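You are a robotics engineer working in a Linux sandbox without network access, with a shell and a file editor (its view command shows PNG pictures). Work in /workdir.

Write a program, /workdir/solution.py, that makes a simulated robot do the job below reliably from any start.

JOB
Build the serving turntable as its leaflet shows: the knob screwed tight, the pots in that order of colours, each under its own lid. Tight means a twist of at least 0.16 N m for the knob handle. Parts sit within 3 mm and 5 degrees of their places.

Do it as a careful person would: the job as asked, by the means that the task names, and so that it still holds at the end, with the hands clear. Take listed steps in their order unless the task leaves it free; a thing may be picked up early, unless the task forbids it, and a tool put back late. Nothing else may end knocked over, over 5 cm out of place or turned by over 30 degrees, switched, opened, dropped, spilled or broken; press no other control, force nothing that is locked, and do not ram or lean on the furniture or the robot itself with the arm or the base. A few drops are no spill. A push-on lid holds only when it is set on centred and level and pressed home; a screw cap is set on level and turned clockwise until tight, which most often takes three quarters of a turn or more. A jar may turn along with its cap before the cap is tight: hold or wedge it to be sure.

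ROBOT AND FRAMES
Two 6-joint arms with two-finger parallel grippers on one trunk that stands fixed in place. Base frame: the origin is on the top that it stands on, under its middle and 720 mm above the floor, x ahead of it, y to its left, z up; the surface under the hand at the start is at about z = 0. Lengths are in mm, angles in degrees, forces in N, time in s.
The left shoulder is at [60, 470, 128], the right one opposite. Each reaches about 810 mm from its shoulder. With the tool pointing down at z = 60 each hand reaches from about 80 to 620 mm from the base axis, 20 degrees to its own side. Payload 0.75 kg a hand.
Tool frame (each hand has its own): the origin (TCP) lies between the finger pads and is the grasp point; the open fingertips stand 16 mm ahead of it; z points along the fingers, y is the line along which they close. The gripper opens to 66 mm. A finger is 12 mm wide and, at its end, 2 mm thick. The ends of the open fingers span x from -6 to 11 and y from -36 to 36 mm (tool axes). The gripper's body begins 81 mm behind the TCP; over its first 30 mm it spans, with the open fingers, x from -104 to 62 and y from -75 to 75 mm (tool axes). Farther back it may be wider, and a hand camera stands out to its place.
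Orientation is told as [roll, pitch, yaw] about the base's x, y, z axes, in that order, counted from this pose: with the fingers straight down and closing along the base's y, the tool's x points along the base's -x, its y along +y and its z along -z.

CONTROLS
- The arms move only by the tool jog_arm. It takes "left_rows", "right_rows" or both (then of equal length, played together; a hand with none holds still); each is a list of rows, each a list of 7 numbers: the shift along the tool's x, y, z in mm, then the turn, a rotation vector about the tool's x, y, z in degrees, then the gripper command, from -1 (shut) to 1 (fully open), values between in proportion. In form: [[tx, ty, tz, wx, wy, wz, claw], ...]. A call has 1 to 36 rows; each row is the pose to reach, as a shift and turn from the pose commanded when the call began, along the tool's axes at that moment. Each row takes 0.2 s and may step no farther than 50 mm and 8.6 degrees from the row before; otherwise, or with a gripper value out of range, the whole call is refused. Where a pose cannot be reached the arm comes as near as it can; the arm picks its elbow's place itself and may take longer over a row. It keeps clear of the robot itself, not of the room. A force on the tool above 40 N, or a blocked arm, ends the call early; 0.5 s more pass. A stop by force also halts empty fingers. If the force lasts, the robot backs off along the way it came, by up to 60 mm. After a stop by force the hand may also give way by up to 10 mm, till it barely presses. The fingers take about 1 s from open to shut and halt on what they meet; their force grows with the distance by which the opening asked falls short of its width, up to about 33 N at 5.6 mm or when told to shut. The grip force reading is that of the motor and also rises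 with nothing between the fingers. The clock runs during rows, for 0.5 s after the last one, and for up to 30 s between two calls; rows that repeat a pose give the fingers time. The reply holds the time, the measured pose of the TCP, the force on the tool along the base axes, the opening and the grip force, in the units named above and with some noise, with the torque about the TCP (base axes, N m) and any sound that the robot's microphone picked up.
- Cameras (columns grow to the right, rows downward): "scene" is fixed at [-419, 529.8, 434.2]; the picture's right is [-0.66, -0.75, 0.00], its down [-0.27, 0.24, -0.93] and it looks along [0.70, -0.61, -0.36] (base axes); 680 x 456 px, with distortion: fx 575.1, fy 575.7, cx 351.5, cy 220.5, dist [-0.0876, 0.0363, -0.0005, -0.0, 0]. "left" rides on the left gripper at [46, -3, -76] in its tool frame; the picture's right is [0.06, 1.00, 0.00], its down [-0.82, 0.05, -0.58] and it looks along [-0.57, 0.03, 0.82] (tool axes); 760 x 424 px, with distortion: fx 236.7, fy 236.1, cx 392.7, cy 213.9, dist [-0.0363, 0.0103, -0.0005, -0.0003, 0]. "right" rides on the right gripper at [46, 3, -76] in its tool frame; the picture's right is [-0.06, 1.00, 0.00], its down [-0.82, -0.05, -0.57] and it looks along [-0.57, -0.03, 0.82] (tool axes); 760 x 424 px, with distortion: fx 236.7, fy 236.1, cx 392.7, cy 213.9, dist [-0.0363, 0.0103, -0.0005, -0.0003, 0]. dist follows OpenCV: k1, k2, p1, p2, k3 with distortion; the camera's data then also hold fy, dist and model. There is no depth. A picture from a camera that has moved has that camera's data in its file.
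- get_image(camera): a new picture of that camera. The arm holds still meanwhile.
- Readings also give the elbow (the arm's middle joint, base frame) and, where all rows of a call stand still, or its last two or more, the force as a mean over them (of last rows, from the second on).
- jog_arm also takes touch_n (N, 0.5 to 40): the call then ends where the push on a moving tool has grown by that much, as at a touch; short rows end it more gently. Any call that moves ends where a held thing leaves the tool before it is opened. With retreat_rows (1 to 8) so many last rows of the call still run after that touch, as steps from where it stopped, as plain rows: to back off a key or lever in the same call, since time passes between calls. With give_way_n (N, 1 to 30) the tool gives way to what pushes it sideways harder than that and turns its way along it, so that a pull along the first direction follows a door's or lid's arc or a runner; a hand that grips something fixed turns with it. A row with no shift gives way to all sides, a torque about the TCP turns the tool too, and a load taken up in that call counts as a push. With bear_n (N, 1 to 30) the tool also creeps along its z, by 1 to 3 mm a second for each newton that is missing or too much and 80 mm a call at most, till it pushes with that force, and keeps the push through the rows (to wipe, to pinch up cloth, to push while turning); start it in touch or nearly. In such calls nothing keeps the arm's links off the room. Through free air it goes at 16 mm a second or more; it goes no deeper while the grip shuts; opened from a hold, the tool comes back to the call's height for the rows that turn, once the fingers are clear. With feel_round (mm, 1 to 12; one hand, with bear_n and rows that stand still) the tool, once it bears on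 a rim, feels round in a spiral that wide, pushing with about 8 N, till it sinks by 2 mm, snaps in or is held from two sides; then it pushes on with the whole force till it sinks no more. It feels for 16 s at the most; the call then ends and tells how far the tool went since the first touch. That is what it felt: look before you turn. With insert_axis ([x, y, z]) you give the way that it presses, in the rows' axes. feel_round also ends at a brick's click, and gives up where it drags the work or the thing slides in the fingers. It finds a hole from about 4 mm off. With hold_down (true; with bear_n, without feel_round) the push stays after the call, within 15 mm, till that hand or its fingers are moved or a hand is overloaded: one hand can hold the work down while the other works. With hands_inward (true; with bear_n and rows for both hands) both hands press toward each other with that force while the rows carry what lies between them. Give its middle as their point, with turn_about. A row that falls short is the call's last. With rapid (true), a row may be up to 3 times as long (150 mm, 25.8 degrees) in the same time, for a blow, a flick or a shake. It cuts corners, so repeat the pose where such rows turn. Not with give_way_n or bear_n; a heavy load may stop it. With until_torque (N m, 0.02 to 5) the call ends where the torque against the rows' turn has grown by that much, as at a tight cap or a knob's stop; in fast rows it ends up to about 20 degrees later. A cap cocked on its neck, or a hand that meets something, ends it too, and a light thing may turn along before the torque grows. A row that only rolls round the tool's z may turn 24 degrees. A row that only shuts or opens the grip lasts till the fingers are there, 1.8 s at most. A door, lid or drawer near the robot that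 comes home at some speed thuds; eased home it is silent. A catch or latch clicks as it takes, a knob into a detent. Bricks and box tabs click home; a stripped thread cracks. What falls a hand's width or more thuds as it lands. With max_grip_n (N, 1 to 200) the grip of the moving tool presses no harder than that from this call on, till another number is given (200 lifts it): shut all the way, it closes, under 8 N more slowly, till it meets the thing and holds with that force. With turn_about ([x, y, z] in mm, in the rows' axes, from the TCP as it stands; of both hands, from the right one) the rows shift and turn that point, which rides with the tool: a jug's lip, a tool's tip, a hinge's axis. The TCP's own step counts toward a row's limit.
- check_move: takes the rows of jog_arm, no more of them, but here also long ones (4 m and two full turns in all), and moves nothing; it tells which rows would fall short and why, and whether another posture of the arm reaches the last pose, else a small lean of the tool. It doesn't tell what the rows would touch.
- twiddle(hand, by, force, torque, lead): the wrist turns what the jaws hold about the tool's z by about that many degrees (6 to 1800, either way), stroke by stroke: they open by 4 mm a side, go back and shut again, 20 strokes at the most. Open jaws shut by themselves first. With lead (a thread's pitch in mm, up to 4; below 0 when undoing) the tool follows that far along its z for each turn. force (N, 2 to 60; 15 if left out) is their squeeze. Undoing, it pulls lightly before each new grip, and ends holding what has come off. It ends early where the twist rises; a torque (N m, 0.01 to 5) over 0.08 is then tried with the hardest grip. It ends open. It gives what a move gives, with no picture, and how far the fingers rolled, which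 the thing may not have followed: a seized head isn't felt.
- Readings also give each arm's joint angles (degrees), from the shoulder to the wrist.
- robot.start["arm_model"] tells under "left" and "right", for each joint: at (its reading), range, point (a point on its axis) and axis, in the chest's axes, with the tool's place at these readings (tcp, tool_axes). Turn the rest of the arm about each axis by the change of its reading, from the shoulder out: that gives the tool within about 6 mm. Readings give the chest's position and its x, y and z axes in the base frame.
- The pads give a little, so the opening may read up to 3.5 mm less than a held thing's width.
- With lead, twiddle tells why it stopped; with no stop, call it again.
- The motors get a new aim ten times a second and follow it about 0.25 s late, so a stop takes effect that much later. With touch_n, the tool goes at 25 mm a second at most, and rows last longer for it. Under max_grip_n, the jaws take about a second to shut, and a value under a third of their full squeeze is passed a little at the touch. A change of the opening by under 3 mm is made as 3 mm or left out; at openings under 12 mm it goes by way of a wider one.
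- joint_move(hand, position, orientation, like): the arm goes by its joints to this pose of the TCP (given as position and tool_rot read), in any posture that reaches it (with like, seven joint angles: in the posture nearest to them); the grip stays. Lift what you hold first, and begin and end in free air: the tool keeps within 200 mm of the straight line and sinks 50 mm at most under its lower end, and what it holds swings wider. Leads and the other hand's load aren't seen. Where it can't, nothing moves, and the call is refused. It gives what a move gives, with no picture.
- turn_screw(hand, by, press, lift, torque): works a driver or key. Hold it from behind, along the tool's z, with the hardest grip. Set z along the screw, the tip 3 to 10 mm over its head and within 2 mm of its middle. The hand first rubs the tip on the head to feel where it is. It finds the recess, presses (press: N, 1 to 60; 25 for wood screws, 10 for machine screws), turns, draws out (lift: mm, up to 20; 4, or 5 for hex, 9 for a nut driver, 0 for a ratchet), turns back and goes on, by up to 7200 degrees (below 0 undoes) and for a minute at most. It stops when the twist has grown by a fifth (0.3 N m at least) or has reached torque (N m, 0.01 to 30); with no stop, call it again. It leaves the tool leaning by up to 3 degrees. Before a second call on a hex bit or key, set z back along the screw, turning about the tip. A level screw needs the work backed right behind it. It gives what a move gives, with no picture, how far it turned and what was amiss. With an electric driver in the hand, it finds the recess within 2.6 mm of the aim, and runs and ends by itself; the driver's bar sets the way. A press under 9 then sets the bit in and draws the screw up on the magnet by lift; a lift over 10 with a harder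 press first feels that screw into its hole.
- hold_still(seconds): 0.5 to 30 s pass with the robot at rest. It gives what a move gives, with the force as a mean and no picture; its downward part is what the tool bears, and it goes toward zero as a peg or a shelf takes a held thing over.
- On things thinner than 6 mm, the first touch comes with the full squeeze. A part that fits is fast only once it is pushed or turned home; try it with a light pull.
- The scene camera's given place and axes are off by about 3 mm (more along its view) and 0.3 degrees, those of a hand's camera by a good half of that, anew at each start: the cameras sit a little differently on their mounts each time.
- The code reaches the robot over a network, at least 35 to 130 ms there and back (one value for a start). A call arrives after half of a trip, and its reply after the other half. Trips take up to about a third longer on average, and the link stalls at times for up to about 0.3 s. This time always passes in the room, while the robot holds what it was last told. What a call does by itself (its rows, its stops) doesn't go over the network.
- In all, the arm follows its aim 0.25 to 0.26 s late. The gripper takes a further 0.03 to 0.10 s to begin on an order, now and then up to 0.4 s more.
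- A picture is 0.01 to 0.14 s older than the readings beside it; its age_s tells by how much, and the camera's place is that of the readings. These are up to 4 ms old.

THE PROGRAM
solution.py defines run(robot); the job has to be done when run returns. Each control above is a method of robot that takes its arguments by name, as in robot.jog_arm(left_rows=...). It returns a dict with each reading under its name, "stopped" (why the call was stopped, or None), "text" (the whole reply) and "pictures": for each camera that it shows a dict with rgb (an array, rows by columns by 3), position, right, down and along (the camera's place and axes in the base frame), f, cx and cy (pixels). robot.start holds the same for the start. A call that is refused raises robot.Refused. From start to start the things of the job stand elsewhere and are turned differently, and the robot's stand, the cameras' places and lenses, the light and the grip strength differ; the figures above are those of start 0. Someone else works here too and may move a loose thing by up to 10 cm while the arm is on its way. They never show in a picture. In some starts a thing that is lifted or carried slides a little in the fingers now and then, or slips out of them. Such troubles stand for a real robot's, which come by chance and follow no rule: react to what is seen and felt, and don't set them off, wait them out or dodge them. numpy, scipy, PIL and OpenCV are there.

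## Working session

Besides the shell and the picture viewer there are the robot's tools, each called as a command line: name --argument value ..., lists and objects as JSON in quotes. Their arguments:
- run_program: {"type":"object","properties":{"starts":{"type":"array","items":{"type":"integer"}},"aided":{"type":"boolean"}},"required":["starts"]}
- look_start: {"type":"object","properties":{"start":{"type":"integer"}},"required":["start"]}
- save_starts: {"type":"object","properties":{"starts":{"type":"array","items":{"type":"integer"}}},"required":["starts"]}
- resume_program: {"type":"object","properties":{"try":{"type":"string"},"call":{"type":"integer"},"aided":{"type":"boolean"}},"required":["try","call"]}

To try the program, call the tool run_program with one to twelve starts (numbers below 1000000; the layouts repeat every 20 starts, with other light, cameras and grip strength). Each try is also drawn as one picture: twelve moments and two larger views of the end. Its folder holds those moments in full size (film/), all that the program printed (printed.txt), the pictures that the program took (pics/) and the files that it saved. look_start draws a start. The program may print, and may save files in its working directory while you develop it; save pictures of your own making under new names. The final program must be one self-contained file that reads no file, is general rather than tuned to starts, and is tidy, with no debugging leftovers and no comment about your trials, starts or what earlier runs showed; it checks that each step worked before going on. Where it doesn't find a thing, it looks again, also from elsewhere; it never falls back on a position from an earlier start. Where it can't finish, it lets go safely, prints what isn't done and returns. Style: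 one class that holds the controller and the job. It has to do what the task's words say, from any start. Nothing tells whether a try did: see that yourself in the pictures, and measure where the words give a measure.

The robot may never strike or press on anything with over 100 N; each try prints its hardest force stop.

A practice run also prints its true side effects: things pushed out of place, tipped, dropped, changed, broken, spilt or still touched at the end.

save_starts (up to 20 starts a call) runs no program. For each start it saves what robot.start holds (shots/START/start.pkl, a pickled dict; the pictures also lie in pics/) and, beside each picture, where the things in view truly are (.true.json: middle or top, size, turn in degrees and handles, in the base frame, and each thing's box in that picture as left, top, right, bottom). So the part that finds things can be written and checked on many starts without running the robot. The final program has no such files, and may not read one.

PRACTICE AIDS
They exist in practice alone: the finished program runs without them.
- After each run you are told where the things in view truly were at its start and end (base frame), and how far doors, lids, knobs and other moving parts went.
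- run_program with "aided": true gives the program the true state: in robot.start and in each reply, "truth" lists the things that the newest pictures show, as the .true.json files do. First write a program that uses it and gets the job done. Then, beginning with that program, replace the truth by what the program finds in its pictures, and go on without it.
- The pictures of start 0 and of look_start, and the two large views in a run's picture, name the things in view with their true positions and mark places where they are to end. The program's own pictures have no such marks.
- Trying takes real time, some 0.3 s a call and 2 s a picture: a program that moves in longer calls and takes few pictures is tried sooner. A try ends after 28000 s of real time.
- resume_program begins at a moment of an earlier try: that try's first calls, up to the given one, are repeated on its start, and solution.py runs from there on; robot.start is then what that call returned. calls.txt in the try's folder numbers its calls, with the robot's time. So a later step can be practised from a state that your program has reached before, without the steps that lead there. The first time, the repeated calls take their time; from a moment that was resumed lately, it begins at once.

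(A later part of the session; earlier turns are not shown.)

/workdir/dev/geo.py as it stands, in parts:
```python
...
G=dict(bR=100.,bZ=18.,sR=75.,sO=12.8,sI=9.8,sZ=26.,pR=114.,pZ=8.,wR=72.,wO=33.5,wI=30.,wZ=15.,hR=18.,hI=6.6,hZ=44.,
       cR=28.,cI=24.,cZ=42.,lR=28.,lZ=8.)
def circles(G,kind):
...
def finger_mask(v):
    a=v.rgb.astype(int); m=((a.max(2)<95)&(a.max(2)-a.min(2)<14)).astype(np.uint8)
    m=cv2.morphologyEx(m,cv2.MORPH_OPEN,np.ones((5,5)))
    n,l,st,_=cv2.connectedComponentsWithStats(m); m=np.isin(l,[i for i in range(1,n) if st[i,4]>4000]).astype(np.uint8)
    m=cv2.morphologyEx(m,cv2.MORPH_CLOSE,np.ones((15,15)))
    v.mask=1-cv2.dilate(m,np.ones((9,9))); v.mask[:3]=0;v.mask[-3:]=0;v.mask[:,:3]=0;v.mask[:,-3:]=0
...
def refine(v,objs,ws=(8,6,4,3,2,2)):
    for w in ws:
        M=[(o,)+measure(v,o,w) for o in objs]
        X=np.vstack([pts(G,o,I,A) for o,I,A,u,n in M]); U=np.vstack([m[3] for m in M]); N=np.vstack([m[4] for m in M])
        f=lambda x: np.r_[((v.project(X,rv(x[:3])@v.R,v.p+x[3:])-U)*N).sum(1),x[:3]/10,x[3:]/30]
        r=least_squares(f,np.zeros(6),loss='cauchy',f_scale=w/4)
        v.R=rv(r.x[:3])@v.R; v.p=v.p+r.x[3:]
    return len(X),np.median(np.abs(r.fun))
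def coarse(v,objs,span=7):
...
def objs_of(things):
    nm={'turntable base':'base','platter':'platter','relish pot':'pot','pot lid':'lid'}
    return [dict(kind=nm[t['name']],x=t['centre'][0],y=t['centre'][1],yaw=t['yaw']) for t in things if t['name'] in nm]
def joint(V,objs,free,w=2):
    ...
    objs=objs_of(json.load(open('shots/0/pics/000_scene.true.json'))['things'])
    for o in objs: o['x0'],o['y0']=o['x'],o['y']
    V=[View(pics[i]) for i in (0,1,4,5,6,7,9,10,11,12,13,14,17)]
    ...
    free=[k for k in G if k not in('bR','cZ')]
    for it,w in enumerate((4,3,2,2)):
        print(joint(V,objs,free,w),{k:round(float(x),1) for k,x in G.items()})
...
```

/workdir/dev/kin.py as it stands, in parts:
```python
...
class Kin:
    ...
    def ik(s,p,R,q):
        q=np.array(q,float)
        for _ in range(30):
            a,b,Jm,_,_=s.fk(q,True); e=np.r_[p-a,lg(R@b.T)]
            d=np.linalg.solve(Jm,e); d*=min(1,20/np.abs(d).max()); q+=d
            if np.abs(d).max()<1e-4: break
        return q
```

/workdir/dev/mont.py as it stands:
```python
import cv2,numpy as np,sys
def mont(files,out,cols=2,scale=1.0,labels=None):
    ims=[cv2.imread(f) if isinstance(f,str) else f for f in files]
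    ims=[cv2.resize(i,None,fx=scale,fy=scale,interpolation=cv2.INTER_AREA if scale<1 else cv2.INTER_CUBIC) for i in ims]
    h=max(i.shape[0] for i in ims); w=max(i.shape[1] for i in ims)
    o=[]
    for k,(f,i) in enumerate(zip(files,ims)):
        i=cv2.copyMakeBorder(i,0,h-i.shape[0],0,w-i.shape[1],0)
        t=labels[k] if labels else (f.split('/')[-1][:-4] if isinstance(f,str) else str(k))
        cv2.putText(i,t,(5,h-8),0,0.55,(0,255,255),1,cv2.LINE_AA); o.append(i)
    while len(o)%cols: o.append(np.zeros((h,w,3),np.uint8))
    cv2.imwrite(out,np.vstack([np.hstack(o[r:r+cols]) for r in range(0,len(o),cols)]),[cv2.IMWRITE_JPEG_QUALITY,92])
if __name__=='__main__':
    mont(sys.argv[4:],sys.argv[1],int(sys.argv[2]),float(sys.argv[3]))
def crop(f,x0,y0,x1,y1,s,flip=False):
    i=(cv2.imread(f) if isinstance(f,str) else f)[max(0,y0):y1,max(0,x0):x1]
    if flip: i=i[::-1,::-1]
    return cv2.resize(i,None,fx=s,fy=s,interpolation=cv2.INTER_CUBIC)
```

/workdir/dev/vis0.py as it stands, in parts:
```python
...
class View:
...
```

View /workdir/view/a.jpg

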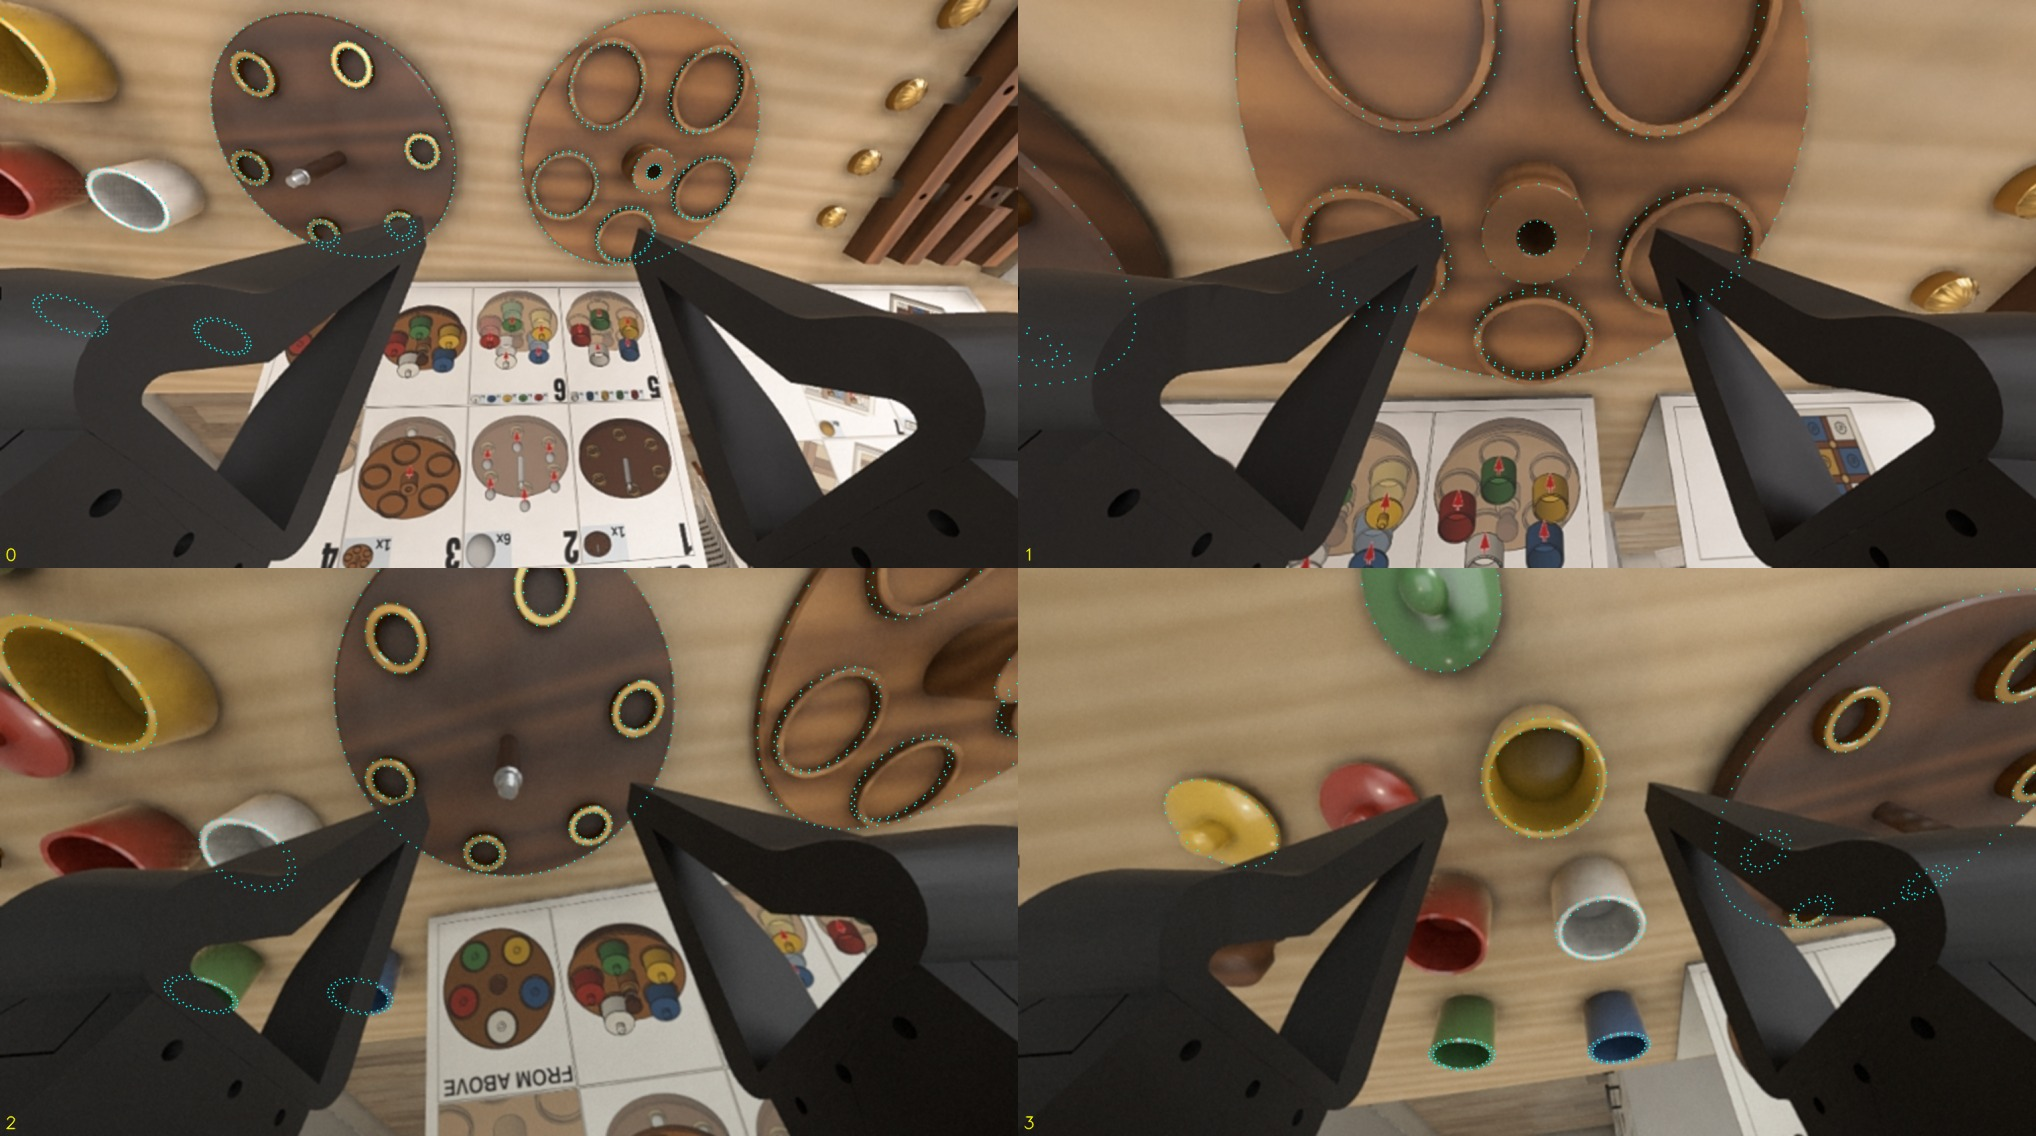

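```bash
cd /workdir; sed -i "s/^G=dict(.*/G=dict(bR=100.,bZ=20.,sR=75.,sO=14.5,sI=10.3,sZ=30.,pR=115.,pZ=10.,wR=75.,wO=33.5,wI=29.7,wZ=18.,hR=19.,hI=6.5,hZ=44.,/; s/cR=28.,cI=24.,cZ=42.,lR=28.,lZ=8.)/cR=28.,cI=24.,cZ=42.,lR=28.,lZ=10.)/; s/(4,3,2,2)/(3,2,2,1.5)/" dev/geo.py; sed -i "s/    for o in objs: o\['x0'\]/    objs[1]['y']+=2\n&/" dev/geo.py; python3 dev/geo.py | tail -18 | cut -c1-330
cat > solution.py <<'E'
import numpy as np, pickle, time, os, sys
from scipy.spatial.transform import Rotation as Rot
R0=np.diag([-1.,1,-1])
def rot(rpy): return Rot.from_euler('xyz',rpy,degrees=True).as_matrix()@R0
def run(robot):
    st={'r':robot.start}
    log=[]
    T=robot.start['truth']
    base=np.array([t for t in T if t['name']=='turntable base'][0]['centre'])
    cmd={h:(np.array(robot.start[h+'_position']),rot(robot.start[h+'_tool_rot'])) for h in('left','right')}
    def rec(tag,r):
        d={k:v for k,v in r.items() if k not in('pictures','truth')}
        d['tag']=tag; d['cmd']=dict(cmd)
        log.append(d)
    def move(h,p,rpy,claw=1,hold=2):
        P,R=cmd[h]
        d=R.T@(np.array(p)-P); w=Rot.from_matrix(R.T@rot(rpy)).as_rotvec(degrees=True)
        n=int(max(2,np.ceil(np.linalg.norm(d)/30),np.ceil(np.linalg.norm(w)/7)))
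        rows=[list(d*(i+1)/n)+list(w*(i+1)/n)+[claw] for i in range(n)]
        rows+=[rows[-1]]*hold
        r=robot.jog_arm(**{h+'_rows':rows}); st['r']=r
        cmd[h]=(np.array(p,float),rot(rpy))
        rec('move',r); log[-1]['hand']=h
        if r['stopped']: print(r['stopped'])
        return r
    def pic(c):
        r=robot.get_image(camera=c)
        p=r['pictures'][c]
        rec('pic',r); log[-1]['pic']={k:v for k,v in p.items()}; log[-1]['cam']=c; log[-1]['read']={k:v for k,v in st['r'].items() if k not in('pictures','truth')}
    rng=np.random.default_rng(int(base[0]))
    log.append(dict(tag='start',start={k:v for k,v in robot.start.items() if k!='pictures'}))
    move('right',[330,-400,250],[0,0,0])
    for i in range(24):
        c=base[:2]+[0,0] if i%3 else np.array([260,220])
        move('left',[min(400,c[0]+rng.uniform(-90,60)),c[1]+rng.uniform(-70,90),rng.uniform(130,230)],[0,0,rng.uniform(-50,50)]); pic('left')
    move('left',[300,350,250],[0,0,0])
    for i in range(24):
        c=base[:2]+[0,0] if i%3 else np.array([300,-260])
        move('right',[min(400,c[0]+rng.uniform(-90,60)),c[1]+rng.uniform(-70,70),rng.uniform(130,230)],[0,0,rng.uniform(-50,50)]); pic('right')
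    # small steps
    p=np.array([base[0]-40,base[1],170.]); move('right',p,[0,0,0])
    for ax in range(3):
        for s in [3]*6+[-3]*10+[3]*4:
            p[ax]+=s; move('right',p,[0,0,0],hold=1); log[-1]['tag']='step'
    for i in range(4):
        r=robot.hold_still(seconds=1); rec('hold',r)
    pickle.dump(log,open('log.pkl','wb'))
E
```

```text
0.20058839962473074 {'bR': 100.0, 'bZ': 20.0, 'sR': 75.2, 'sO': 14.6, 'sI': 10.3, 'sZ': 30.2, 'pR': 115.3, 'pZ': 8.3, 'wR': 77.2, 'wO': 32.8, 'wI': 29.0, 'wZ': 17.6, 'hR': 18.9, 'hI': 6.5, 'hZ': 43.9, 'cR': 28.0, 'cI': 24.1, 'cZ': 42.0, 'lR': 28.0, 'lZ': 9.8}
0.19348371135740852 {'bR': 100.0, 'bZ': 20.0, 'sR': 75.2, 'sO': 14.6, 'sI': 10.3, 'sZ': 30.2, 'pR': 115.3, 'pZ': 8.2, 'wR': 77.2, 'wO': 32.9, 'wI': 29.0, 'wZ': 17.7, 'hR': 18.9, 'hI': 6.5, 'hZ': 44.0, 'cR': 28.1, 'cI': 24.1, 'cZ': 42.0, 'lR': 28.0, 'lZ': 9.7}
0.19672247207875593 {'bR': 100.0, 'bZ': 20.0, 'sR': 75.2, 'sO': 14.6, 'sI': 10.3, 'sZ': 30.2, 'pR': 115.2, 'pZ': 8.3, 'wR': 77.2, 'wO': 32.9, 'wI': 29.0, 'wZ': 17.7, 'hR': 18.9, 'hI': 6.5, 'hZ': 44.0, 'cR': 28.1, 'cI': 24.1, 'cZ': 42.0, 'lR': 28.0, 'lZ': 9.7}
0.19312455540387963 {'bR': 100.0, 'bZ': 20.0, 'sR': 75.1, 'sO': 14.6, 'sI': 10.3, 'sZ': 30.3, 'pR': 115.3, 'pZ': 8.2, 'wR': 77.2, 'wO': 32.9, 'wI': 29.0, 'wZ': 17.6, 'hR': 18.9, 'hI': 6.5, 'hZ': 43.9, 'cR': 28.1, 'cI': 24.1, 'cZ': 42.0, 'lR': 28.0, 'lZ': 9.7}
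[ 2.44  0.86 -0.18] [5.02 3.66 0.39] [ 3.88  6.8  -0.04]
[2.26 0.92 0.32] [ 2.98  4.18 -0.41] [ 1.97  6.96 -1.33]
[ 2.49  1.06 -0.99] [4.   2.99 0.84] [2.64 5.48 0.07]
[ 2.32  1.29 -1.19] [3.81 2.96 0.62] [ 2.17  5.13 -0.22]
[ 2.11  1.32 -1.56] [4.34 2.97 2.15] [2.42 6.22 2.3 ]
[ 2.47  0.28 -0.74] [6.97 5.47 1.19] [6.67 8.21 1.23]
[ 2.32  1.37 -0.6 ] [4.46 4.23 1.43] [2.66 6.88 0.56]
[ 1.81  1.68 -3.45] [ 0.95 -3.05  6.83] [-1.73 -0.48  6.68]
[ 1.87  2.99 -3.98] [ 0.03 -1.71  6.9 ] [-4.33 -2.04  4.6 ]
[ 2.2   3.03 -4.89] [ 0.21 -1.57  6.49] [-4.06 -2.48  4.01]
[ 1.53  2.97 -5.87] [ 0.34 -0.09  5.96] [-4.3  -2.43  3.56]
[ 2.51  2.21 -6.03] [-2.1   1.33  4.79] [-5.29 -0.05  2.96]
[ 3.65  0.99 -4.32] [-2.44  1.13  3.68] [-3.96  2.42  2.68]
[('base', np.float64(0.1), np.float64(0.1), np.float64(-83.0)), ('platter', np.float64(0.2), np.float64(0.2), np.float64(-89.0)), ('pot', np.float64(-0.5), np.float64(0.3), np.float64(-108.0)), ('lid', np.float64(-0.1), np.float64(-0.4), np.float64(-123.0)), ('pot', np.float64(0.3), np.float64(-0.2), np.float64(-115.0)), ('lid',
```

run_program --starts '[0,3,5]' --aided true

```text
start 0: the program ran to its end; ended at 217 s after 163 calls; force stops 0; side effects: none; picture: runs/005_start0/film.png
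truly, at the start (base frame, mm): turntable base middle [356.0, -89.0, 50.0], turned -83.0 degrees; steel ball middle [147.0, 332.0, 21.0], turned -87.0 degrees; steel ball middle [150.0, 280.0, 21.0], turned -87.0 degrees; steel ball middle [153.0, 228.0, 21.0], turned -87.0 degrees; steel ball middle [156.0, 176.0, 21.0], turned -87.0 degrees; steel ball middle [159.0, 124.0, 21.0], turned -87.0 degrees; steel ball middle [162.0, 72.0, 21.0], turned -87.0 degrees; platter middle [352.0, 186.0, 22.0], turned -89.0 degrees; relish pot middle [395.0, -267.0, 21.0], turned -108.0 degrees; pot lid middle [119.0, -331.0, 16.0], turned -123.0 degrees; relish pot middle [551.0, -261.0, 21.0], turned -115.0 degrees; pot lid middle [147.0, -180.0, 16.0], turned -119.0 degrees; relish pot middle [295.0, -285.0, 21.0], turned -97.0 degrees; pot lid middle [296.0, -471.0, 16.0], turned -117.0 degrees; relish pot middle [522.0, -397.0, 21.0], turned -111.0 degrees; pot lid middle [217.0, -317.0, 16.0], turned -87.0 degrees
truly, at the end (base frame, mm): turntable base middle [356.0, -89.0, 50.0], turned -83.0 degrees; steel ball middle [147.0, 332.0, 21.0], turned -87.0 degrees; steel ball middle [150.0, 280.0, 21.0], turned -87.0 degrees; steel ball middle [153.0, 228.0, 21.0], turned -87.0 degrees; steel ball middle [156.0, 176.0, 21.0], turned -87.0 degrees; steel ball middle [159.0, 124.0, 21.0], turned -87.0 degrees; steel ball middle [162.0, 72.0, 21.0], turned -87.0 degrees; platter middle [352.0, 186.0, 22.0], turned -89.0 degrees; relish pot middle [395.0, -267.0, 21.0], turned -108.0 degrees; pot lid middle [119.0, -331.0, 16.0], turned -123.0 degrees; relish pot middle [551.0, -261.0, 21.0], turned -115.0 degrees; pot lid middle [147.0, -180.0, 16.0], turned -119.0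 degrees; relish pot middle [295.0, -285.0, 21.0], turned -97.0 degrees; pot lid middle [296.0, -471.0, 16.0], turned -117.0 degrees; relish pot middle [522.0, -397.0, 21.0], turned -111.0 degrees; pot lid middle [217.0, -317.0, 16.0], turned -87.0 degrees

start 3: the program ran to its end; ended at 221 s after 163 calls; force stops 0; side effects: coffer leaflet is still touched; picture: runs/005_start3/film.png
truly, at the start (base frame, mm): turntable base middle [351.0, -13.0, 50.0], turned -93.0 degrees; steel ball middle [189.0, 362.0, 21.0], turned -93.0 degrees; steel ball middle [186.0, 310.0, 21.0], turned -93.0 degrees; steel ball middle [184.0, 258.0, 21.0], turned -93.0 degrees; steel ball middle [181.0, 206.0, 21.0], turned -93.0 degrees; steel ball middle [178.0, 154.0, 21.0], turned -93.0 degrees; steel ball middle [176.0, 102.0, 21.0], turned -93.0 degrees; platter middle [352.0, 272.0, 22.0], turned -82.0 degrees; relish pot middle [411.0, -179.0, 21.0], turned -99.0 degrees; pot lid middle [111.0, -326.0, 16.0], turned -105.0 degrees; relish pot middle [500.0, -179.0, 21.0], turned -95.0 degrees; pot lid middle [190.0, -109.0, 16.0], turned -85.0 degrees; relish pot middle [326.0, -176.0, 21.0], turned -94.0 degrees; pot lid middle [238.0, -375.0, 16.0], turned -105.0 degrees; relish pot middle [590.0, -197.0, 21.0], turned -115.0 degrees; pot lid middle [231.0, -272.0, 16.0], turned -85.0 degrees
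truly, at the end (base frame, mm): turntable base middle [351.0, -13.0, 50.0], turned -93.0 degrees; steel ball middle [189.0, 362.0, 21.0], turned -93.0 degrees; steel ball middle [186.0, 310.0, 21.0], turned -93.0 degrees; steel ball middle [184.0, 258.0, 21.0], turned -93.0 degrees; steel ball middle [181.0, 206.0, 21.0], turned -93.0 degrees; steel ball middle [178.0, 154.0, 21.0], turned -93.0 degrees; steel ball middle [176.0, 102.0, 21.0], turned -93.0 degrees; platter middle [352.0, 272.0, 22.0], turned -82.0 degrees; relish pot middle [411.0, -179.0, 21.0], turned -99.0 degrees; pot lid middle [111.0, -326.0, 16.0], turned -105.0 degrees; relish pot middle [500.0, -179.0, 21.0], turned -95.0 degrees; pot lid middle [190.0, -109.0, 16.0], turned -85.0 degrees; relish pot middle [326.0, -176.0, 21.0], turned -94.0 degrees; pot lid middle [238.0, -375.0, 16.0], turned -105.0 degrees; relish pot middle [590.0, -197.0, 21.0], turned -115.0 degrees; pot lid middle [231.0, -272.0, 16.0], turned -85.0 degrees

start 5: the program ran to its end; ended at 223 s after 163 calls; force stops 0; side effects: none; picture: runs/005_start5/film.png
truly, at the start (base frame, mm): turntable base middle [322.0, 10.0, 50.0], turned -94.0 degrees; steel ball middle [108.0, 308.0, 21.0], turned -87.0 degrees; steel ball middle [111.0, 256.0, 21.0], turned -87.0 degrees; steel ball middle [114.0, 204.0, 21.0], turned -87.0 degrees; steel ball middle [117.0, 152.0, 21.0], turned -87.0 degrees; steel ball middle [120.0, 100.0, 21.0], turned -87.0 degrees; steel ball middle [123.0, 48.0, 21.0], turned -87.0 degrees; platter middle [279.0, 255.0, 22.0], turned -91.0 degrees; relish pot middle [386.0, -148.0, 21.0], turned -93.0 degrees; pot lid middle [186.0, -351.0, 16.0], turned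 -69.0 degrees; relish pot middle [467.0, -186.0, 21.0], turned -94.0 degrees; pot lid middle [124.0, -151.0, 16.0], turned -56.0 degrees; relish pot middle [306.0, -179.0, 21.0], turned -74.0 degrees; pot lid middle [402.0, -382.0, 16.0], turned -105.0 degrees; relish pot middle [604.0, -213.0, 21.0], turned -55.0 degrees; pot lid middle [125.0, -246.0, 16.0], turned -97.0 degrees
truly, at the end (base frame, mm): turntable base middle [322.0, 10.0, 50.0], turned -94.0 degrees; steel ball middle [108.0, 308.0, 21.0], turned -87.0 degrees; steel ball middle [111.0, 256.0, 21.0], turned -87.0 degrees; steel ball middle [114.0, 204.0, 21.0], turned -87.0 degrees; steel ball middle [117.0, 152.0, 21.0], turned -87.0 degrees; steel ball middle [120.0, 100.0, 21.0], turned -87.0 degrees; steel ball middle [123.0, 48.0, 21.0], turned -87.0 degrees; platter middle [279.0, 255.0, 22.0], turned -91.0 degrees; relish pot middle [386.0, -148.0, 21.0], turned -93.0 degrees; pot lid middle [186.0, -351.0, 16.0], turned -69.0 degrees; relish pot middle [467.0, -186.0, 21.0], turned -94.0 degrees; pot lid middle [124.0, -151.0, 16.0], turned -56.0 degrees; relish pot middle [306.0, -179.0, 21.0], turned -74.0 degrees; pot lid middle [402.0, -382.0, 16.0], turned -105.0 degrees; relish pot middle [604.0, -213.0, 21.0], turned -55.0 degrees; pot lid middle [125.0, -246.0, 16.0], turned -97.0 degrees
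```

```bash
cd /workdir; ls runs/005_start3/film | tr '\n' ' '; python3 - <<'E'
import sys,pickle; sys.path.insert(0,'dev')
from kin import *
import numpy as np
np.set_printoptions(precision=2,suppress=True,linewidth=200)
for s in (0,3):
  log=pickle.load(open(f'runs/005_start{s}/log.pkl','rb')); st=log[0]['start']
  for h in ['left','right']:
    k=Kin(st,h); last=k.at.copy(); E=[];D=[]
    for d in log[1:]:
        if d['tag']=='move' and d['hand']==h:
            q=np.array(d[h+'_joint angles'])[J]; qc=k.ik(*d['cmd'][h],q); E.append(q-qc); D.append(q-last); last=q
    E=np.array(E);D=np.array(D)
    print(s,h); 
    for j in range(6):
        a=E[D[:,j]>2,j]; b=E[D[:,j]<-2,j]
        print('  j',j,'up',np.round([a.mean(),a.std()],2) if len(a) else '', 'down',np.round([b.mean(),b.std()],2) if len(b) else '')
    if s==3 and h=='left': print(log[-1]['left_position'],log[-1]['left_contact_force'],log[-1]['left_elbow'])
  if s==0:
   for d in log:
    if d['tag']in('step','hold'):
        q=np.array(d['right_joint angles'])[J]; qc=k.ik(*d['cmd']['right'],q); q=k.ik(np.array(d['right_position']),rot(d['right_tool_rot']),q)
        print(d['cmd']['right'][0],d['right_position'],d['right_tool_rot'],q-qc,d['right_contact_force'])
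E
```

```text
00_0s.png 01_16s.png 02_34s.png 03_52s.png 04_68s.png 05_87s.png 06_99s.png 07_118s.png 08_140s.png 09_165s.png 10_194s.png 11_221s.png 0 left
  j 0 up [-5.88  2.75] down [-21.02  15.05]
  j 1 up [ 7.86 37.38] down [-9.61 33.12]
  j 2 up [27.81 47.77] down [-5.51 57.3 ]
  j 3 up  down 
  j 4 up [-1.1  20.02] down [-16.34  15.45]
  j 5 up [-56.89   3.12] down [-63.26  28.88]
0 right
  j 0 up [0.  0.1] down [0.29 0.25]
  j 1 up [-0.19  0.34] down [1.21 0.41]
  j 2 up [-0.54  0.32] down [0.17 0.52]
  j 3 up  down 
  j 4 up [0.06 0.38] down [0.25 0.2 ]
  j 5 up [-0.14  0.17] down [0.28 0.26]
[319. -89. 170.] [319.2, -88.9, 156.8] [-1.7, 0.6, 0.0] [ 0.18  1.54  0.15 -0.45  0.05  0.21] [1.1, 0.9, -1.7]
[322. -89. 170.] [319.7, -88.6, 157.9] [-1.6, 0.5, 0.0] [ 0.47  1.17  0.51 -0.48 -0.08  0.5 ] [-2.2, -2.8, -3.6]
[325. -89. 170.] [323.6, -89.5, 161.9] [-1.3, 0.3, 0.0] [ 0.32  0.78  0.35 -0.49  0.11  0.35] [-2.3, -3.8, -3.2]
[328. -89. 170.] [326.4, -89.1, 165.2] [-0.9, 0.1, 0.0] [ 0.34  0.44  0.24 -0.43  0.12  0.36] [-3.5, -4.7, -3.2]
[331. -89. 170.] [329.2, -89.3, 168.6] [-0.6, -0.1, 0.0] [ 0.34  0.06  0.17 -0.43  0.2   0.36] [-4.4, -7.4, -3.0]
[334. -89. 170.] [331.8, -89.5, 169.9] [-0.4, -0.3, 0.0] [ 0.39 -0.25  0.41 -0.48 -0.01  0.41] [-5.3, -6.8, -2.4]
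[331. -89. 170.] [331.8, -89.4, 169.9] [-0.4, -0.3, 0.0] [ 0.1   0.15 -0.21 -0.48  0.21  0.12] [0.8, -0.4, 1.9]
[328. -89. 170.] [329.4, -88.8, 168.6] [-0.6, -0.1, -0.1] [ 0.06  0.55 -0.59 -0.43  0.47  0.18] [3.2, 4.1, 2.6]
[325. -89. 170.] [326.6, -88.9, 165.3] [-1.0, 0.1, 0.0] [ 0.05  0.93 -0.55 -0.49  0.49  0.08] [3.4, 4.6, 2.4]
[322. -89. 170.] [324.3, -88.7, 163.2] [-1.2, 0.3, 0.0] [-0.03  1.29 -0.69 -0.43  0.56 -0.  ] [5.2, 6.1, 2.3]
[319. -89. 170.] [321.5, -88.4, 160.5] [-1.5, 0.4, 0.0] [ 0.01  1.63 -0.7  -0.51  0.53  0.04] [5.2, 5.5, 1.7]
[316. -89. 170.] [318.3, -88.4, 157.3] [-1.7, 0.6, 0.0] [-0.    1.87 -0.45 -0.45  0.32  0.02] [5.5, 8.0, 2.5]
[313. -89. 170.] [316.1, -88.1, 157.8] [-1.7, 0.6, 0.0] [-0.07  2.01 -0.74 -0.44  0.48 -0.04] [5.3, 7.6, 1.6]
[310. -89. 170.] [312.6, -88.1, 158.5] [-1.7, 0.6, -0.1] [-0.02  1.93 -0.75 -0.43  0.57  0.1 ] [4.7, 9.0, 2.1]
[307. -89. 170.] [309.0, -88.7, 158.3] [-1.7, 0.5, 0.0] [ 0.03  1.72 -0.38 -0.51  0.35  0.07] [6.1, 7.3, 2.6]
[304. -89. 170.] [305.4, -88.2, 158.3] [-1.7, 0.5, 0.0] [ 0.12  1.74 -0.4  -0.49  0.36  0.16] [5.8, 6.8, 1.6]
[307. -89. 170.] [305.4, -88.3, 158.3] [-1.7, 0.5, 0.0] [ 0.43  1.39  0.14 -0.49  0.17  0.47] [1.2, 2.6, -2.3]
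[310. -89. 170.] [308.9, -88.9, 160.1] [-1.4, 0.3, 0.0] [ 0.35  1.04  0.32 -0.51 -0.02  0.38] [-3.1, -3.3, -3.5]
[313. -89. 170.] [311.4, -89.0, 162.4] [-1.1, 0.2, -0.1] [ 0.36  0.69  0.4  -0.43 -0.06  0.49] [-2.2, -4.2, -2.4]
[316. -89. 170.] [314.0, -89.4, 164.4] [-0.9, 0.0, 0.0] [ 0.4   0.33  0.57 -0.5  -0.15  0.43] [-3.4, -5.0, -3.0]
[316. -86. 170.] [315.1, -87.4, 168.7] [-0.5, -0.3, 0.0] [ 0.23 -0.15  0.48 -0.53 -0.08  0.26] [-5.2, -7.5, -3.2]
[316. -83. 170.] [315.9, -85.9, 169.6] [-0.4, -0.3, 0.0] [ 0.02 -0.4   0.69 -0.47 -0.13  0.04] [-4.5, -7.8, -1.2]
[316. -80. 170.] [316.6, -82.0, 170.8] [-0.4, -0.3, -0.1] [ 0.   -0.17  0.11 -0.47  0.23  0.13] [-3.7, -6.7, -2.7]
[316. -77. 170.] [316.9, -79.3, 169.3] [-0.4, -0.3, -0.1] [-0.05 -0.18  0.41 -0.47 -0.06  0.08] [-4.2, -7.5, -3.1]
[316. -74. 170.] [316.7, -76.2, 169.9] [-0.4, -0.3, 0.0] [-0.02 -0.19  0.32 -0.47  0.04  0.  ] [-4.4, -6.7, -2.8]
[316. -71. 170.] [316.8, -73.3, 170.5] [-0.4, -0.3, 0.0] [-0.03 -0.2   0.23 -0.47  0.15 -0.02] [-4.3, -7.8, -3.3]
[316. -74. 170.] [316.7, -73.3, 170.5] [-0.4, -0.3, 0.0] [ 0.17  0.34 -0.64 -0.47  0.47  0.19] [1.0, 3.1, 2.3]
[316. -77. 170.] [315.3, -75.7, 165.3] [-0.9, 0.0, 0.0] [ 0.36  0.78 -0.32 -0.49  0.3   0.39] [3.3, 5.2, 2.7]
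[316. -80. 170.] [315.9, -78.3, 161.4] [-1.3, 0.3, 0.0] [ 0.32  1.35 -0.46 -0.46  0.36  0.34] [3.7, 7.1, 2.0]
[316. -83. 170.] [315.7, -80.5, 157.9] [-1.7, 0.5, 0.0] [ 0.42  1.86 -0.57 -0.51  0.41  0.44] [4.8, 8.1, 2.1]
[316. -86. 170.] [315.5, -83.1, 157.9] [-1.8, 0.6, -0.1] [ 0.46  2.01 -0.78 -0.48  0.61  0.58] [4.6, 8.5, 2.3]
[316. -89. 170.] [316.0, -86.7, 157.5] [-1.8, 0.6, 0.0] [ 0.37  1.96 -0.62 -0.49  0.49  0.4 ] [4.6, 8.1, 2.9]
[316. -92. 170.] [316.2, -88.9, 158.2] [-1.7, 0.6, 0.0] [ 0.39  2.04 -0.87 -0.45  0.57  0.41] [5.1, 8.8, 1.8]
[316. -95. 170.] [316.1, -92.9, 157.9] [-1.7, 0.6, 0.0] [ 0.34  1.86 -0.51 -0.45  0.4   0.37] [5.0, 7.6, 1.8]
[316. -98. 170.] [316.0, -94.9, 158.4] [-1.7, 0.6, 0.0] [ 0.42  2.01 -0.82 -0.46  0.55  0.45] [4.4, 7.9, 2.1]
[ 316. -101.  170.] [315.6, -98.6, 158.7] [-1.7, 0.6, 0.0] [ 0.42  1.83 -0.59 -0.46  0.5   0.45] [5.2, 9.0, 0.8]
[316. -98. 170.] [315.6, -98.6, 158.7] [-1.7, 0.6, 0.0] [ 0.2   1.32  0.18 -0.46  0.24  0.24] [-0.1, -0.3, -2.3]
[316. -95. 170.] [316.2, -97.2, 160.5] [-1.4, 0.3, 0.0] [ 0.06  0.78  0.65 -0.54 -0.1   0.1 ] [-2.4, -3.9, -2.6]
[316. -92. 170.] [316.3, -94.3, 164.3] [-0.9, 0.0, 0.0] [ 0.03  0.27  0.68 -0.51 -0.21  0.07] [-2.8, -5.5, -3.5]
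[316. -89. 170.] [316.3, -92.1, 168.9] [-0.5, -0.2, 0.0] [-0.05 -0.27  0.62 -0.45 -0.05 -0.02] [-4.0, -7.5, -3.3]
[316. -89. 173.] [316.5, -91.1, 171.9] [-0.5, -0.3, 0.0] [ 0.03 -0.11  0.39 -0.53 -0.02  0.06] [-4.0, -5.7, -2.4]
[316. -89. 176.] [316.1, -91.4, 173.7] [-0.6, -0.2, 0.0] [ 0.04 -0.1   0.6  -0.5  -0.11  0.07] [-4.0, -6.9, -3.2]
[316. -89. 179.] [316.1, -91.4, 176.3] [-0.6, -0.1, 0.0] [ 0.   -0.06  0.61 -0.42 -0.11  0.02] [-4.7, -6.9, -3.4]
[316. -89. 182.] [316.5, -91.2, 180.3] [-0.6, -0.2, 0.0] [ 0.01 -0.03  0.38 -0.5   0.04  0.03] [-4.7, -7.1, -3.0]
[316. -89. 185.] [316.4, -91.3, 182.4] [-0.6, -0.2, 0.0] [ 0.02 -0.06  0.59 -0.5  -0.15  0.03] [-3.3, -6.8, -3.2]
[316. -89. 188.] [316.1, -90.7, 186.0] [-0.6, -0.2, 0.0] [ 0.09  0.    0.38 -0.5   0.    0.09] [-4.0, -6.9, -3.0]
[316. -89. 185.] [315.8, -90.2, 186.0] [-0.4, -0.3, 0.0] [ 0.14 -0.12 -0.01 -0.47  0.29  0.15] [-0.1, 0.1, 1.4]
[316. -89. 182.] [316.4, -89.6, 184.0] [-0.3, -0.4, 0.0] [ 0.13 -0.05 -0.31 -0.5   0.38  0.14] [1.9, 3.2, 3.4]
[316. -89. 179.] [316.3, -89.2, 181.7] [-0.2, -0.4, 0.0] [ 0.15 -0.06 -0.42 -0.44  0.43  0.16] [2.0, 2.8, 3.1]
[316. -89. 176.] [316.6, -89.3, 178.7] [-0.2, -0.5, 0.0] [ 0.15 -0.09 -0.38 -0.53  0.36  0.17] [1.4, 1.6, 3.9]
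[316. -89. 173.] [316.8, -89.0, 177.8] [0.0, -0.6, 0.0] [ 0.13 -0.2  -0.61 -0.5   0.48  0.16] [1.2, 0.7, 3.9]
[316. -89. 170.] [317.1, -88.6, 174.7] [0.0, -0.6, 0.0] [ 0.13 -0.1  -0.74 -0.5   0.51  0.16] [1.4, 1.6, 3.4]
[316. -89. 167.] [316.8, -89.0, 171.4] [-0.1, -0.5, 0.0] [ 0.12 -0.11 -0.67 -0.47  0.59  0.15] [0.4, 1.3, 2.6]
[316. -89. 164.] [316.6, -89.2, 167.6] [-0.1, -0.5, 0.0] [ 0.13 -0.17 -0.43 -0.47  0.4   0.16] [2.2, 1.6, 2.9]
[316. -89. 161.] [316.9, -88.5, 165.8] [0.0, -0.6, 0.0] [ 0.16 -0.14 -0.71 -0.5   0.51  0.2 ] [0.8, 1.3, 3.2]
[316. -89. 158.] [317.1, -88.7, 163.0] [0.0, -0.5, 0.0] [ 0.09 -0.12 -0.77 -0.42  0.61  0.13] [0.1, 1.1, 2.7]
[316. -89. 161.] [317.0, -88.6, 162.3] [-0.1, -0.5, 0.0] [ 0.13  0.02 -0.28 -0.47  0.06  0.17] [-0.6, -1.7, 0.4]
[316. -89. 164.] [315.9, -90.3, 162.1] [-0.5, -0.2, 0.0] [ 0.11  0.02  0.34 -0.45 -0.05  0.15] [-2.8, -4.0, -1.1]
[316. -89. 167.] [315.6, -90.6, 163.5] [-0.7, -0.1, 0.0] [ 0.14  0.12  0.49 -0.47 -0.08  0.17] [-4.0, -6.6, -3.3]
[316. -89. 170.] [315.6, -90.5, 165.8] [-0.8, -0.1, 0.0] [ 0.17  0.2   0.5  -0.53 -0.09  0.21] [-3.0, -4.1, -3.0]
[316. -89. 170.] [315.6, -90.5, 165.8] [-0.8, -0.1, 0.0] [ 0.17  0.2   0.5  -0.53 -0.09  0.21] [-3.5, -5.9, -3.1]
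[316. -89. 170.] [315.6, -90.5, 165.8] [-0.8, -0.1, 0.0] [ 0.17  0.2   0.5  -0.53 -0.09  0.21] [-3.1, -6.1, -3.7]
[316. -89. 170.] [315.6, -90.5, 165.8] [-0.8, -0.1, 0.0] [ 0.17  0.2   0.5  -0.53 -0.09  0.21] [-3.6, -4.8, -2.6]
[316. -89. 170.] [315.6, -90.5, 165.8] [-0.8, -0.1, 0.0] [ 0.17  0.2   0.5  -0.53 -0.09  0.21] [-2.6, -5.3, -2.5]
3 left
  j 0 up [-6.63  4.1 ] down [-17.57  12.24]
  j 1 up [-1.07 21.92] down [ 6.43 22.75]
  j 2 up [ 2.94 32.13] down [12.55 32.02]
  j 3 up  down 
  j 4 up [-12.43  12.8 ] down [-8.35 13.17]
  j 5 up [-33.7   21.83] down [-47.77  25.21]
[591.8, 377.3, 162.3] [-10.2, 2.0, -3.4] [298.9, 430.0, 314.9]
3 right
  j 0 up [ 6.93 10.19] down [2.95 4.07]
  j 1 up [-6.52  6.97] down [-1.57  4.24]
  j 2 up [7.11 6.75] down [15.57 14.16]
  j 3 up  down 
  j 4 up [-9.72  7.48] down [-4.69  3.19]
  j 5 up [17.64 12.48] down [24.54 11.77]
```

View /workdir/runs/005_start3/film.png

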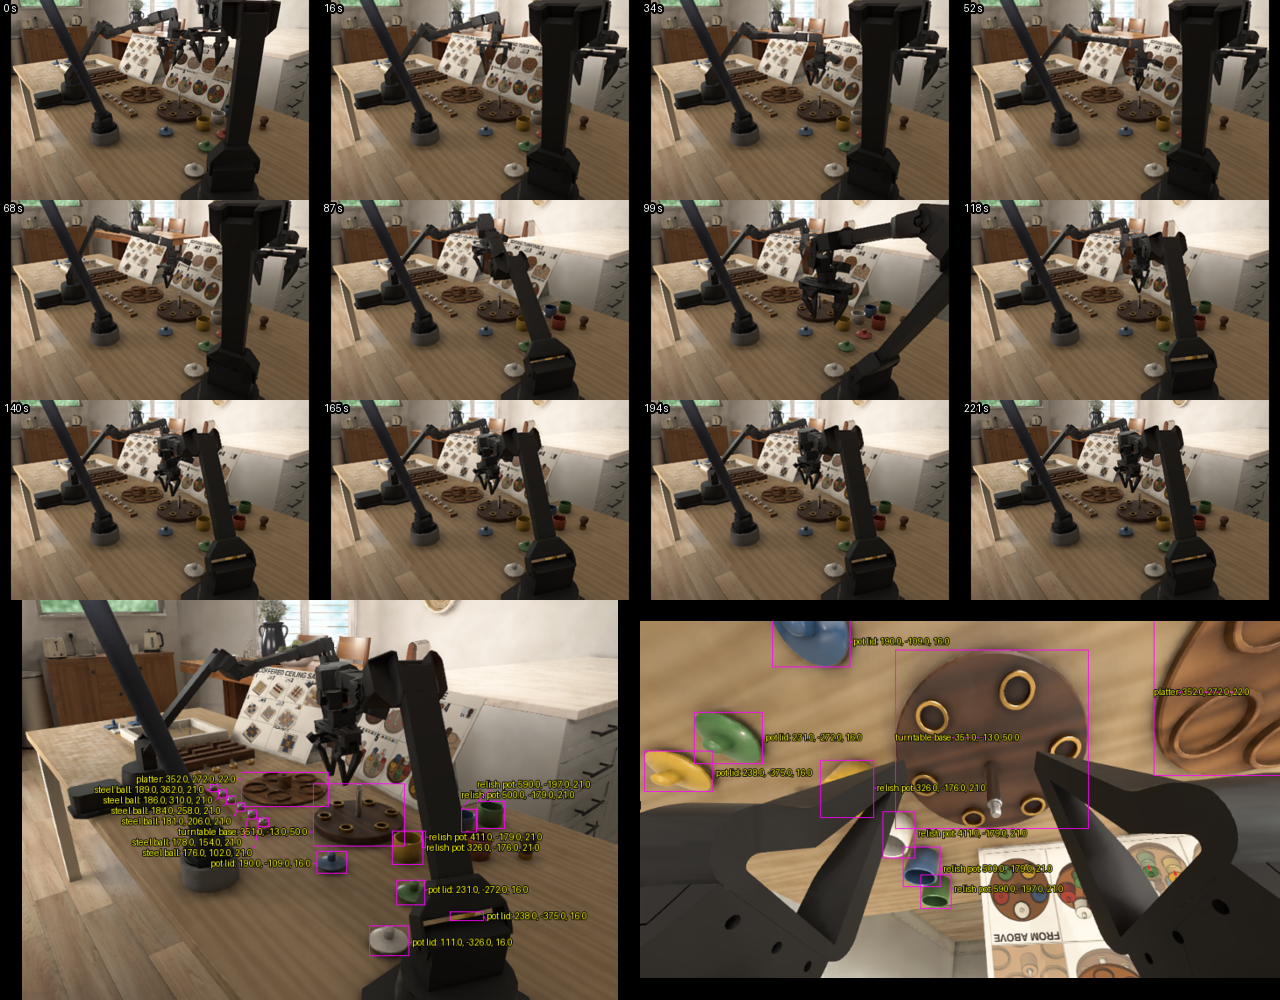

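```bash
cd /workdir; sed -i "s/^G=dict(.*/G=dict(bR=100.,bZ=20.,sR=75.,sO=14.55,sI=10.3,sZ=30.1,pR=115.1,pZ=8.2,wR=77.1,wO=32.9,wI=29.0,wZ=17.7,hR=18.9,hI=6.5,hZ=44.,/" dev/geo.py; cat > dev/posefit.py <<'E'
from geo import *
import sys
s=int(sys.argv[2]); run=sys.argv[1]
log=pickle.load(open(f'/workdir/runs/{run}_start{s}/log.pkl','rb')); st=log[0]['start']
objs=objs_of(st['truth'])
for o in objs: o['x0'],o['y0']=o['x'],o['y']
out=[]; V=[]
for h in('left','right'):
    k=Kin(st,h); prev=None; lastq=k.at
    for d in log:
        if d['tag']=='pic' and d['cam']==h:
            v=View(d['pic']); finger_mask(v); coarse(v,objs,9); n,r=refine(v,objs)
            q=np.array(d['read'][h+'_joint angles'])[J]
            if n>250 and r<.35:
                V.append(v); out.append(dict(h=h,q=q,dq=q-lastq,n=n,r=r,read=d['read']))
            lastq=q
print(joint(V,objs,[],2))
for v,o in zip(V,out): o.update(R=v.R,p=v.p,R0=v.R0,p0=v.p0)
pickle.dump((st,out,objs),open(f'/workdir/dev/poses_{run}_{s}.pkl','wb'))
print(s,len(out),sum(o['h']=='left' for o in out))
E
export OMP_NUM_THREADS=1 OPENBLAS_NUM_THREADS=1; (python3 dev/posefit.py 005 0; python3 dev/posefit.py 005 5) & python3 dev/posefit.py 005 3; wait
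python3 - <<'E'
import pickle
log=pickle.load(open('runs/005_start0/log.pkl','rb'))
n=0
for d in log[1:]:
    if d['tag']=='move':
        ex=[l for l in d['text'].split('\n') if not l.startswith(('left_','right_','chest','clock'))]
        if len(ex)>1 and n<3: print(ex,[k for k in d if not k.startswith(('left_','right_','chest','clock'))]); n+=1
E
```

```text
0.2633690343989764
3 4 3
0.22666451549105188
0 32 10
0.22143947943163916
5 26 11
['left hand out of reach, approached as far as the arm can: row 10 (row 10: the arm is stretched; short by 29.0 mm and 2.0 degrees)', "left joints allow a turn about the tool's z of: [190.0, -150.0]"] ['stopped', 'text', 'left hand out of reach, approached as far as the arm can', "left joints allow a turn about the tool's z of", 'tag', 'cmd', 'hand']
['left hand out of reach, approached as far as the arm can: row 1 (row 1: the arm is stretched; short by 17.0 mm and 6.0 degrees)', "left joints allow a turn about the tool's z of: [190.0, -150.0]"] ['stopped', 'text', 'left hand out of reach, approached as far as the arm can', "left joints allow a turn about the tool's z of", 'tag', 'cmd', 'hand']
['left hand out of reach, approached as far as the arm can: row 13 (row 13: the arm is stretched; short by 3.0 mm and 0.0 degrees)', "left joints allow a turn about the tool's z of: [140.0, -200.0]"] ['stopped', 'text', 'left hand out of reach, approached as far as the arm can', "left joints allow a turn about the tool's z of", 'tag', 'cmd', 'hand']
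```

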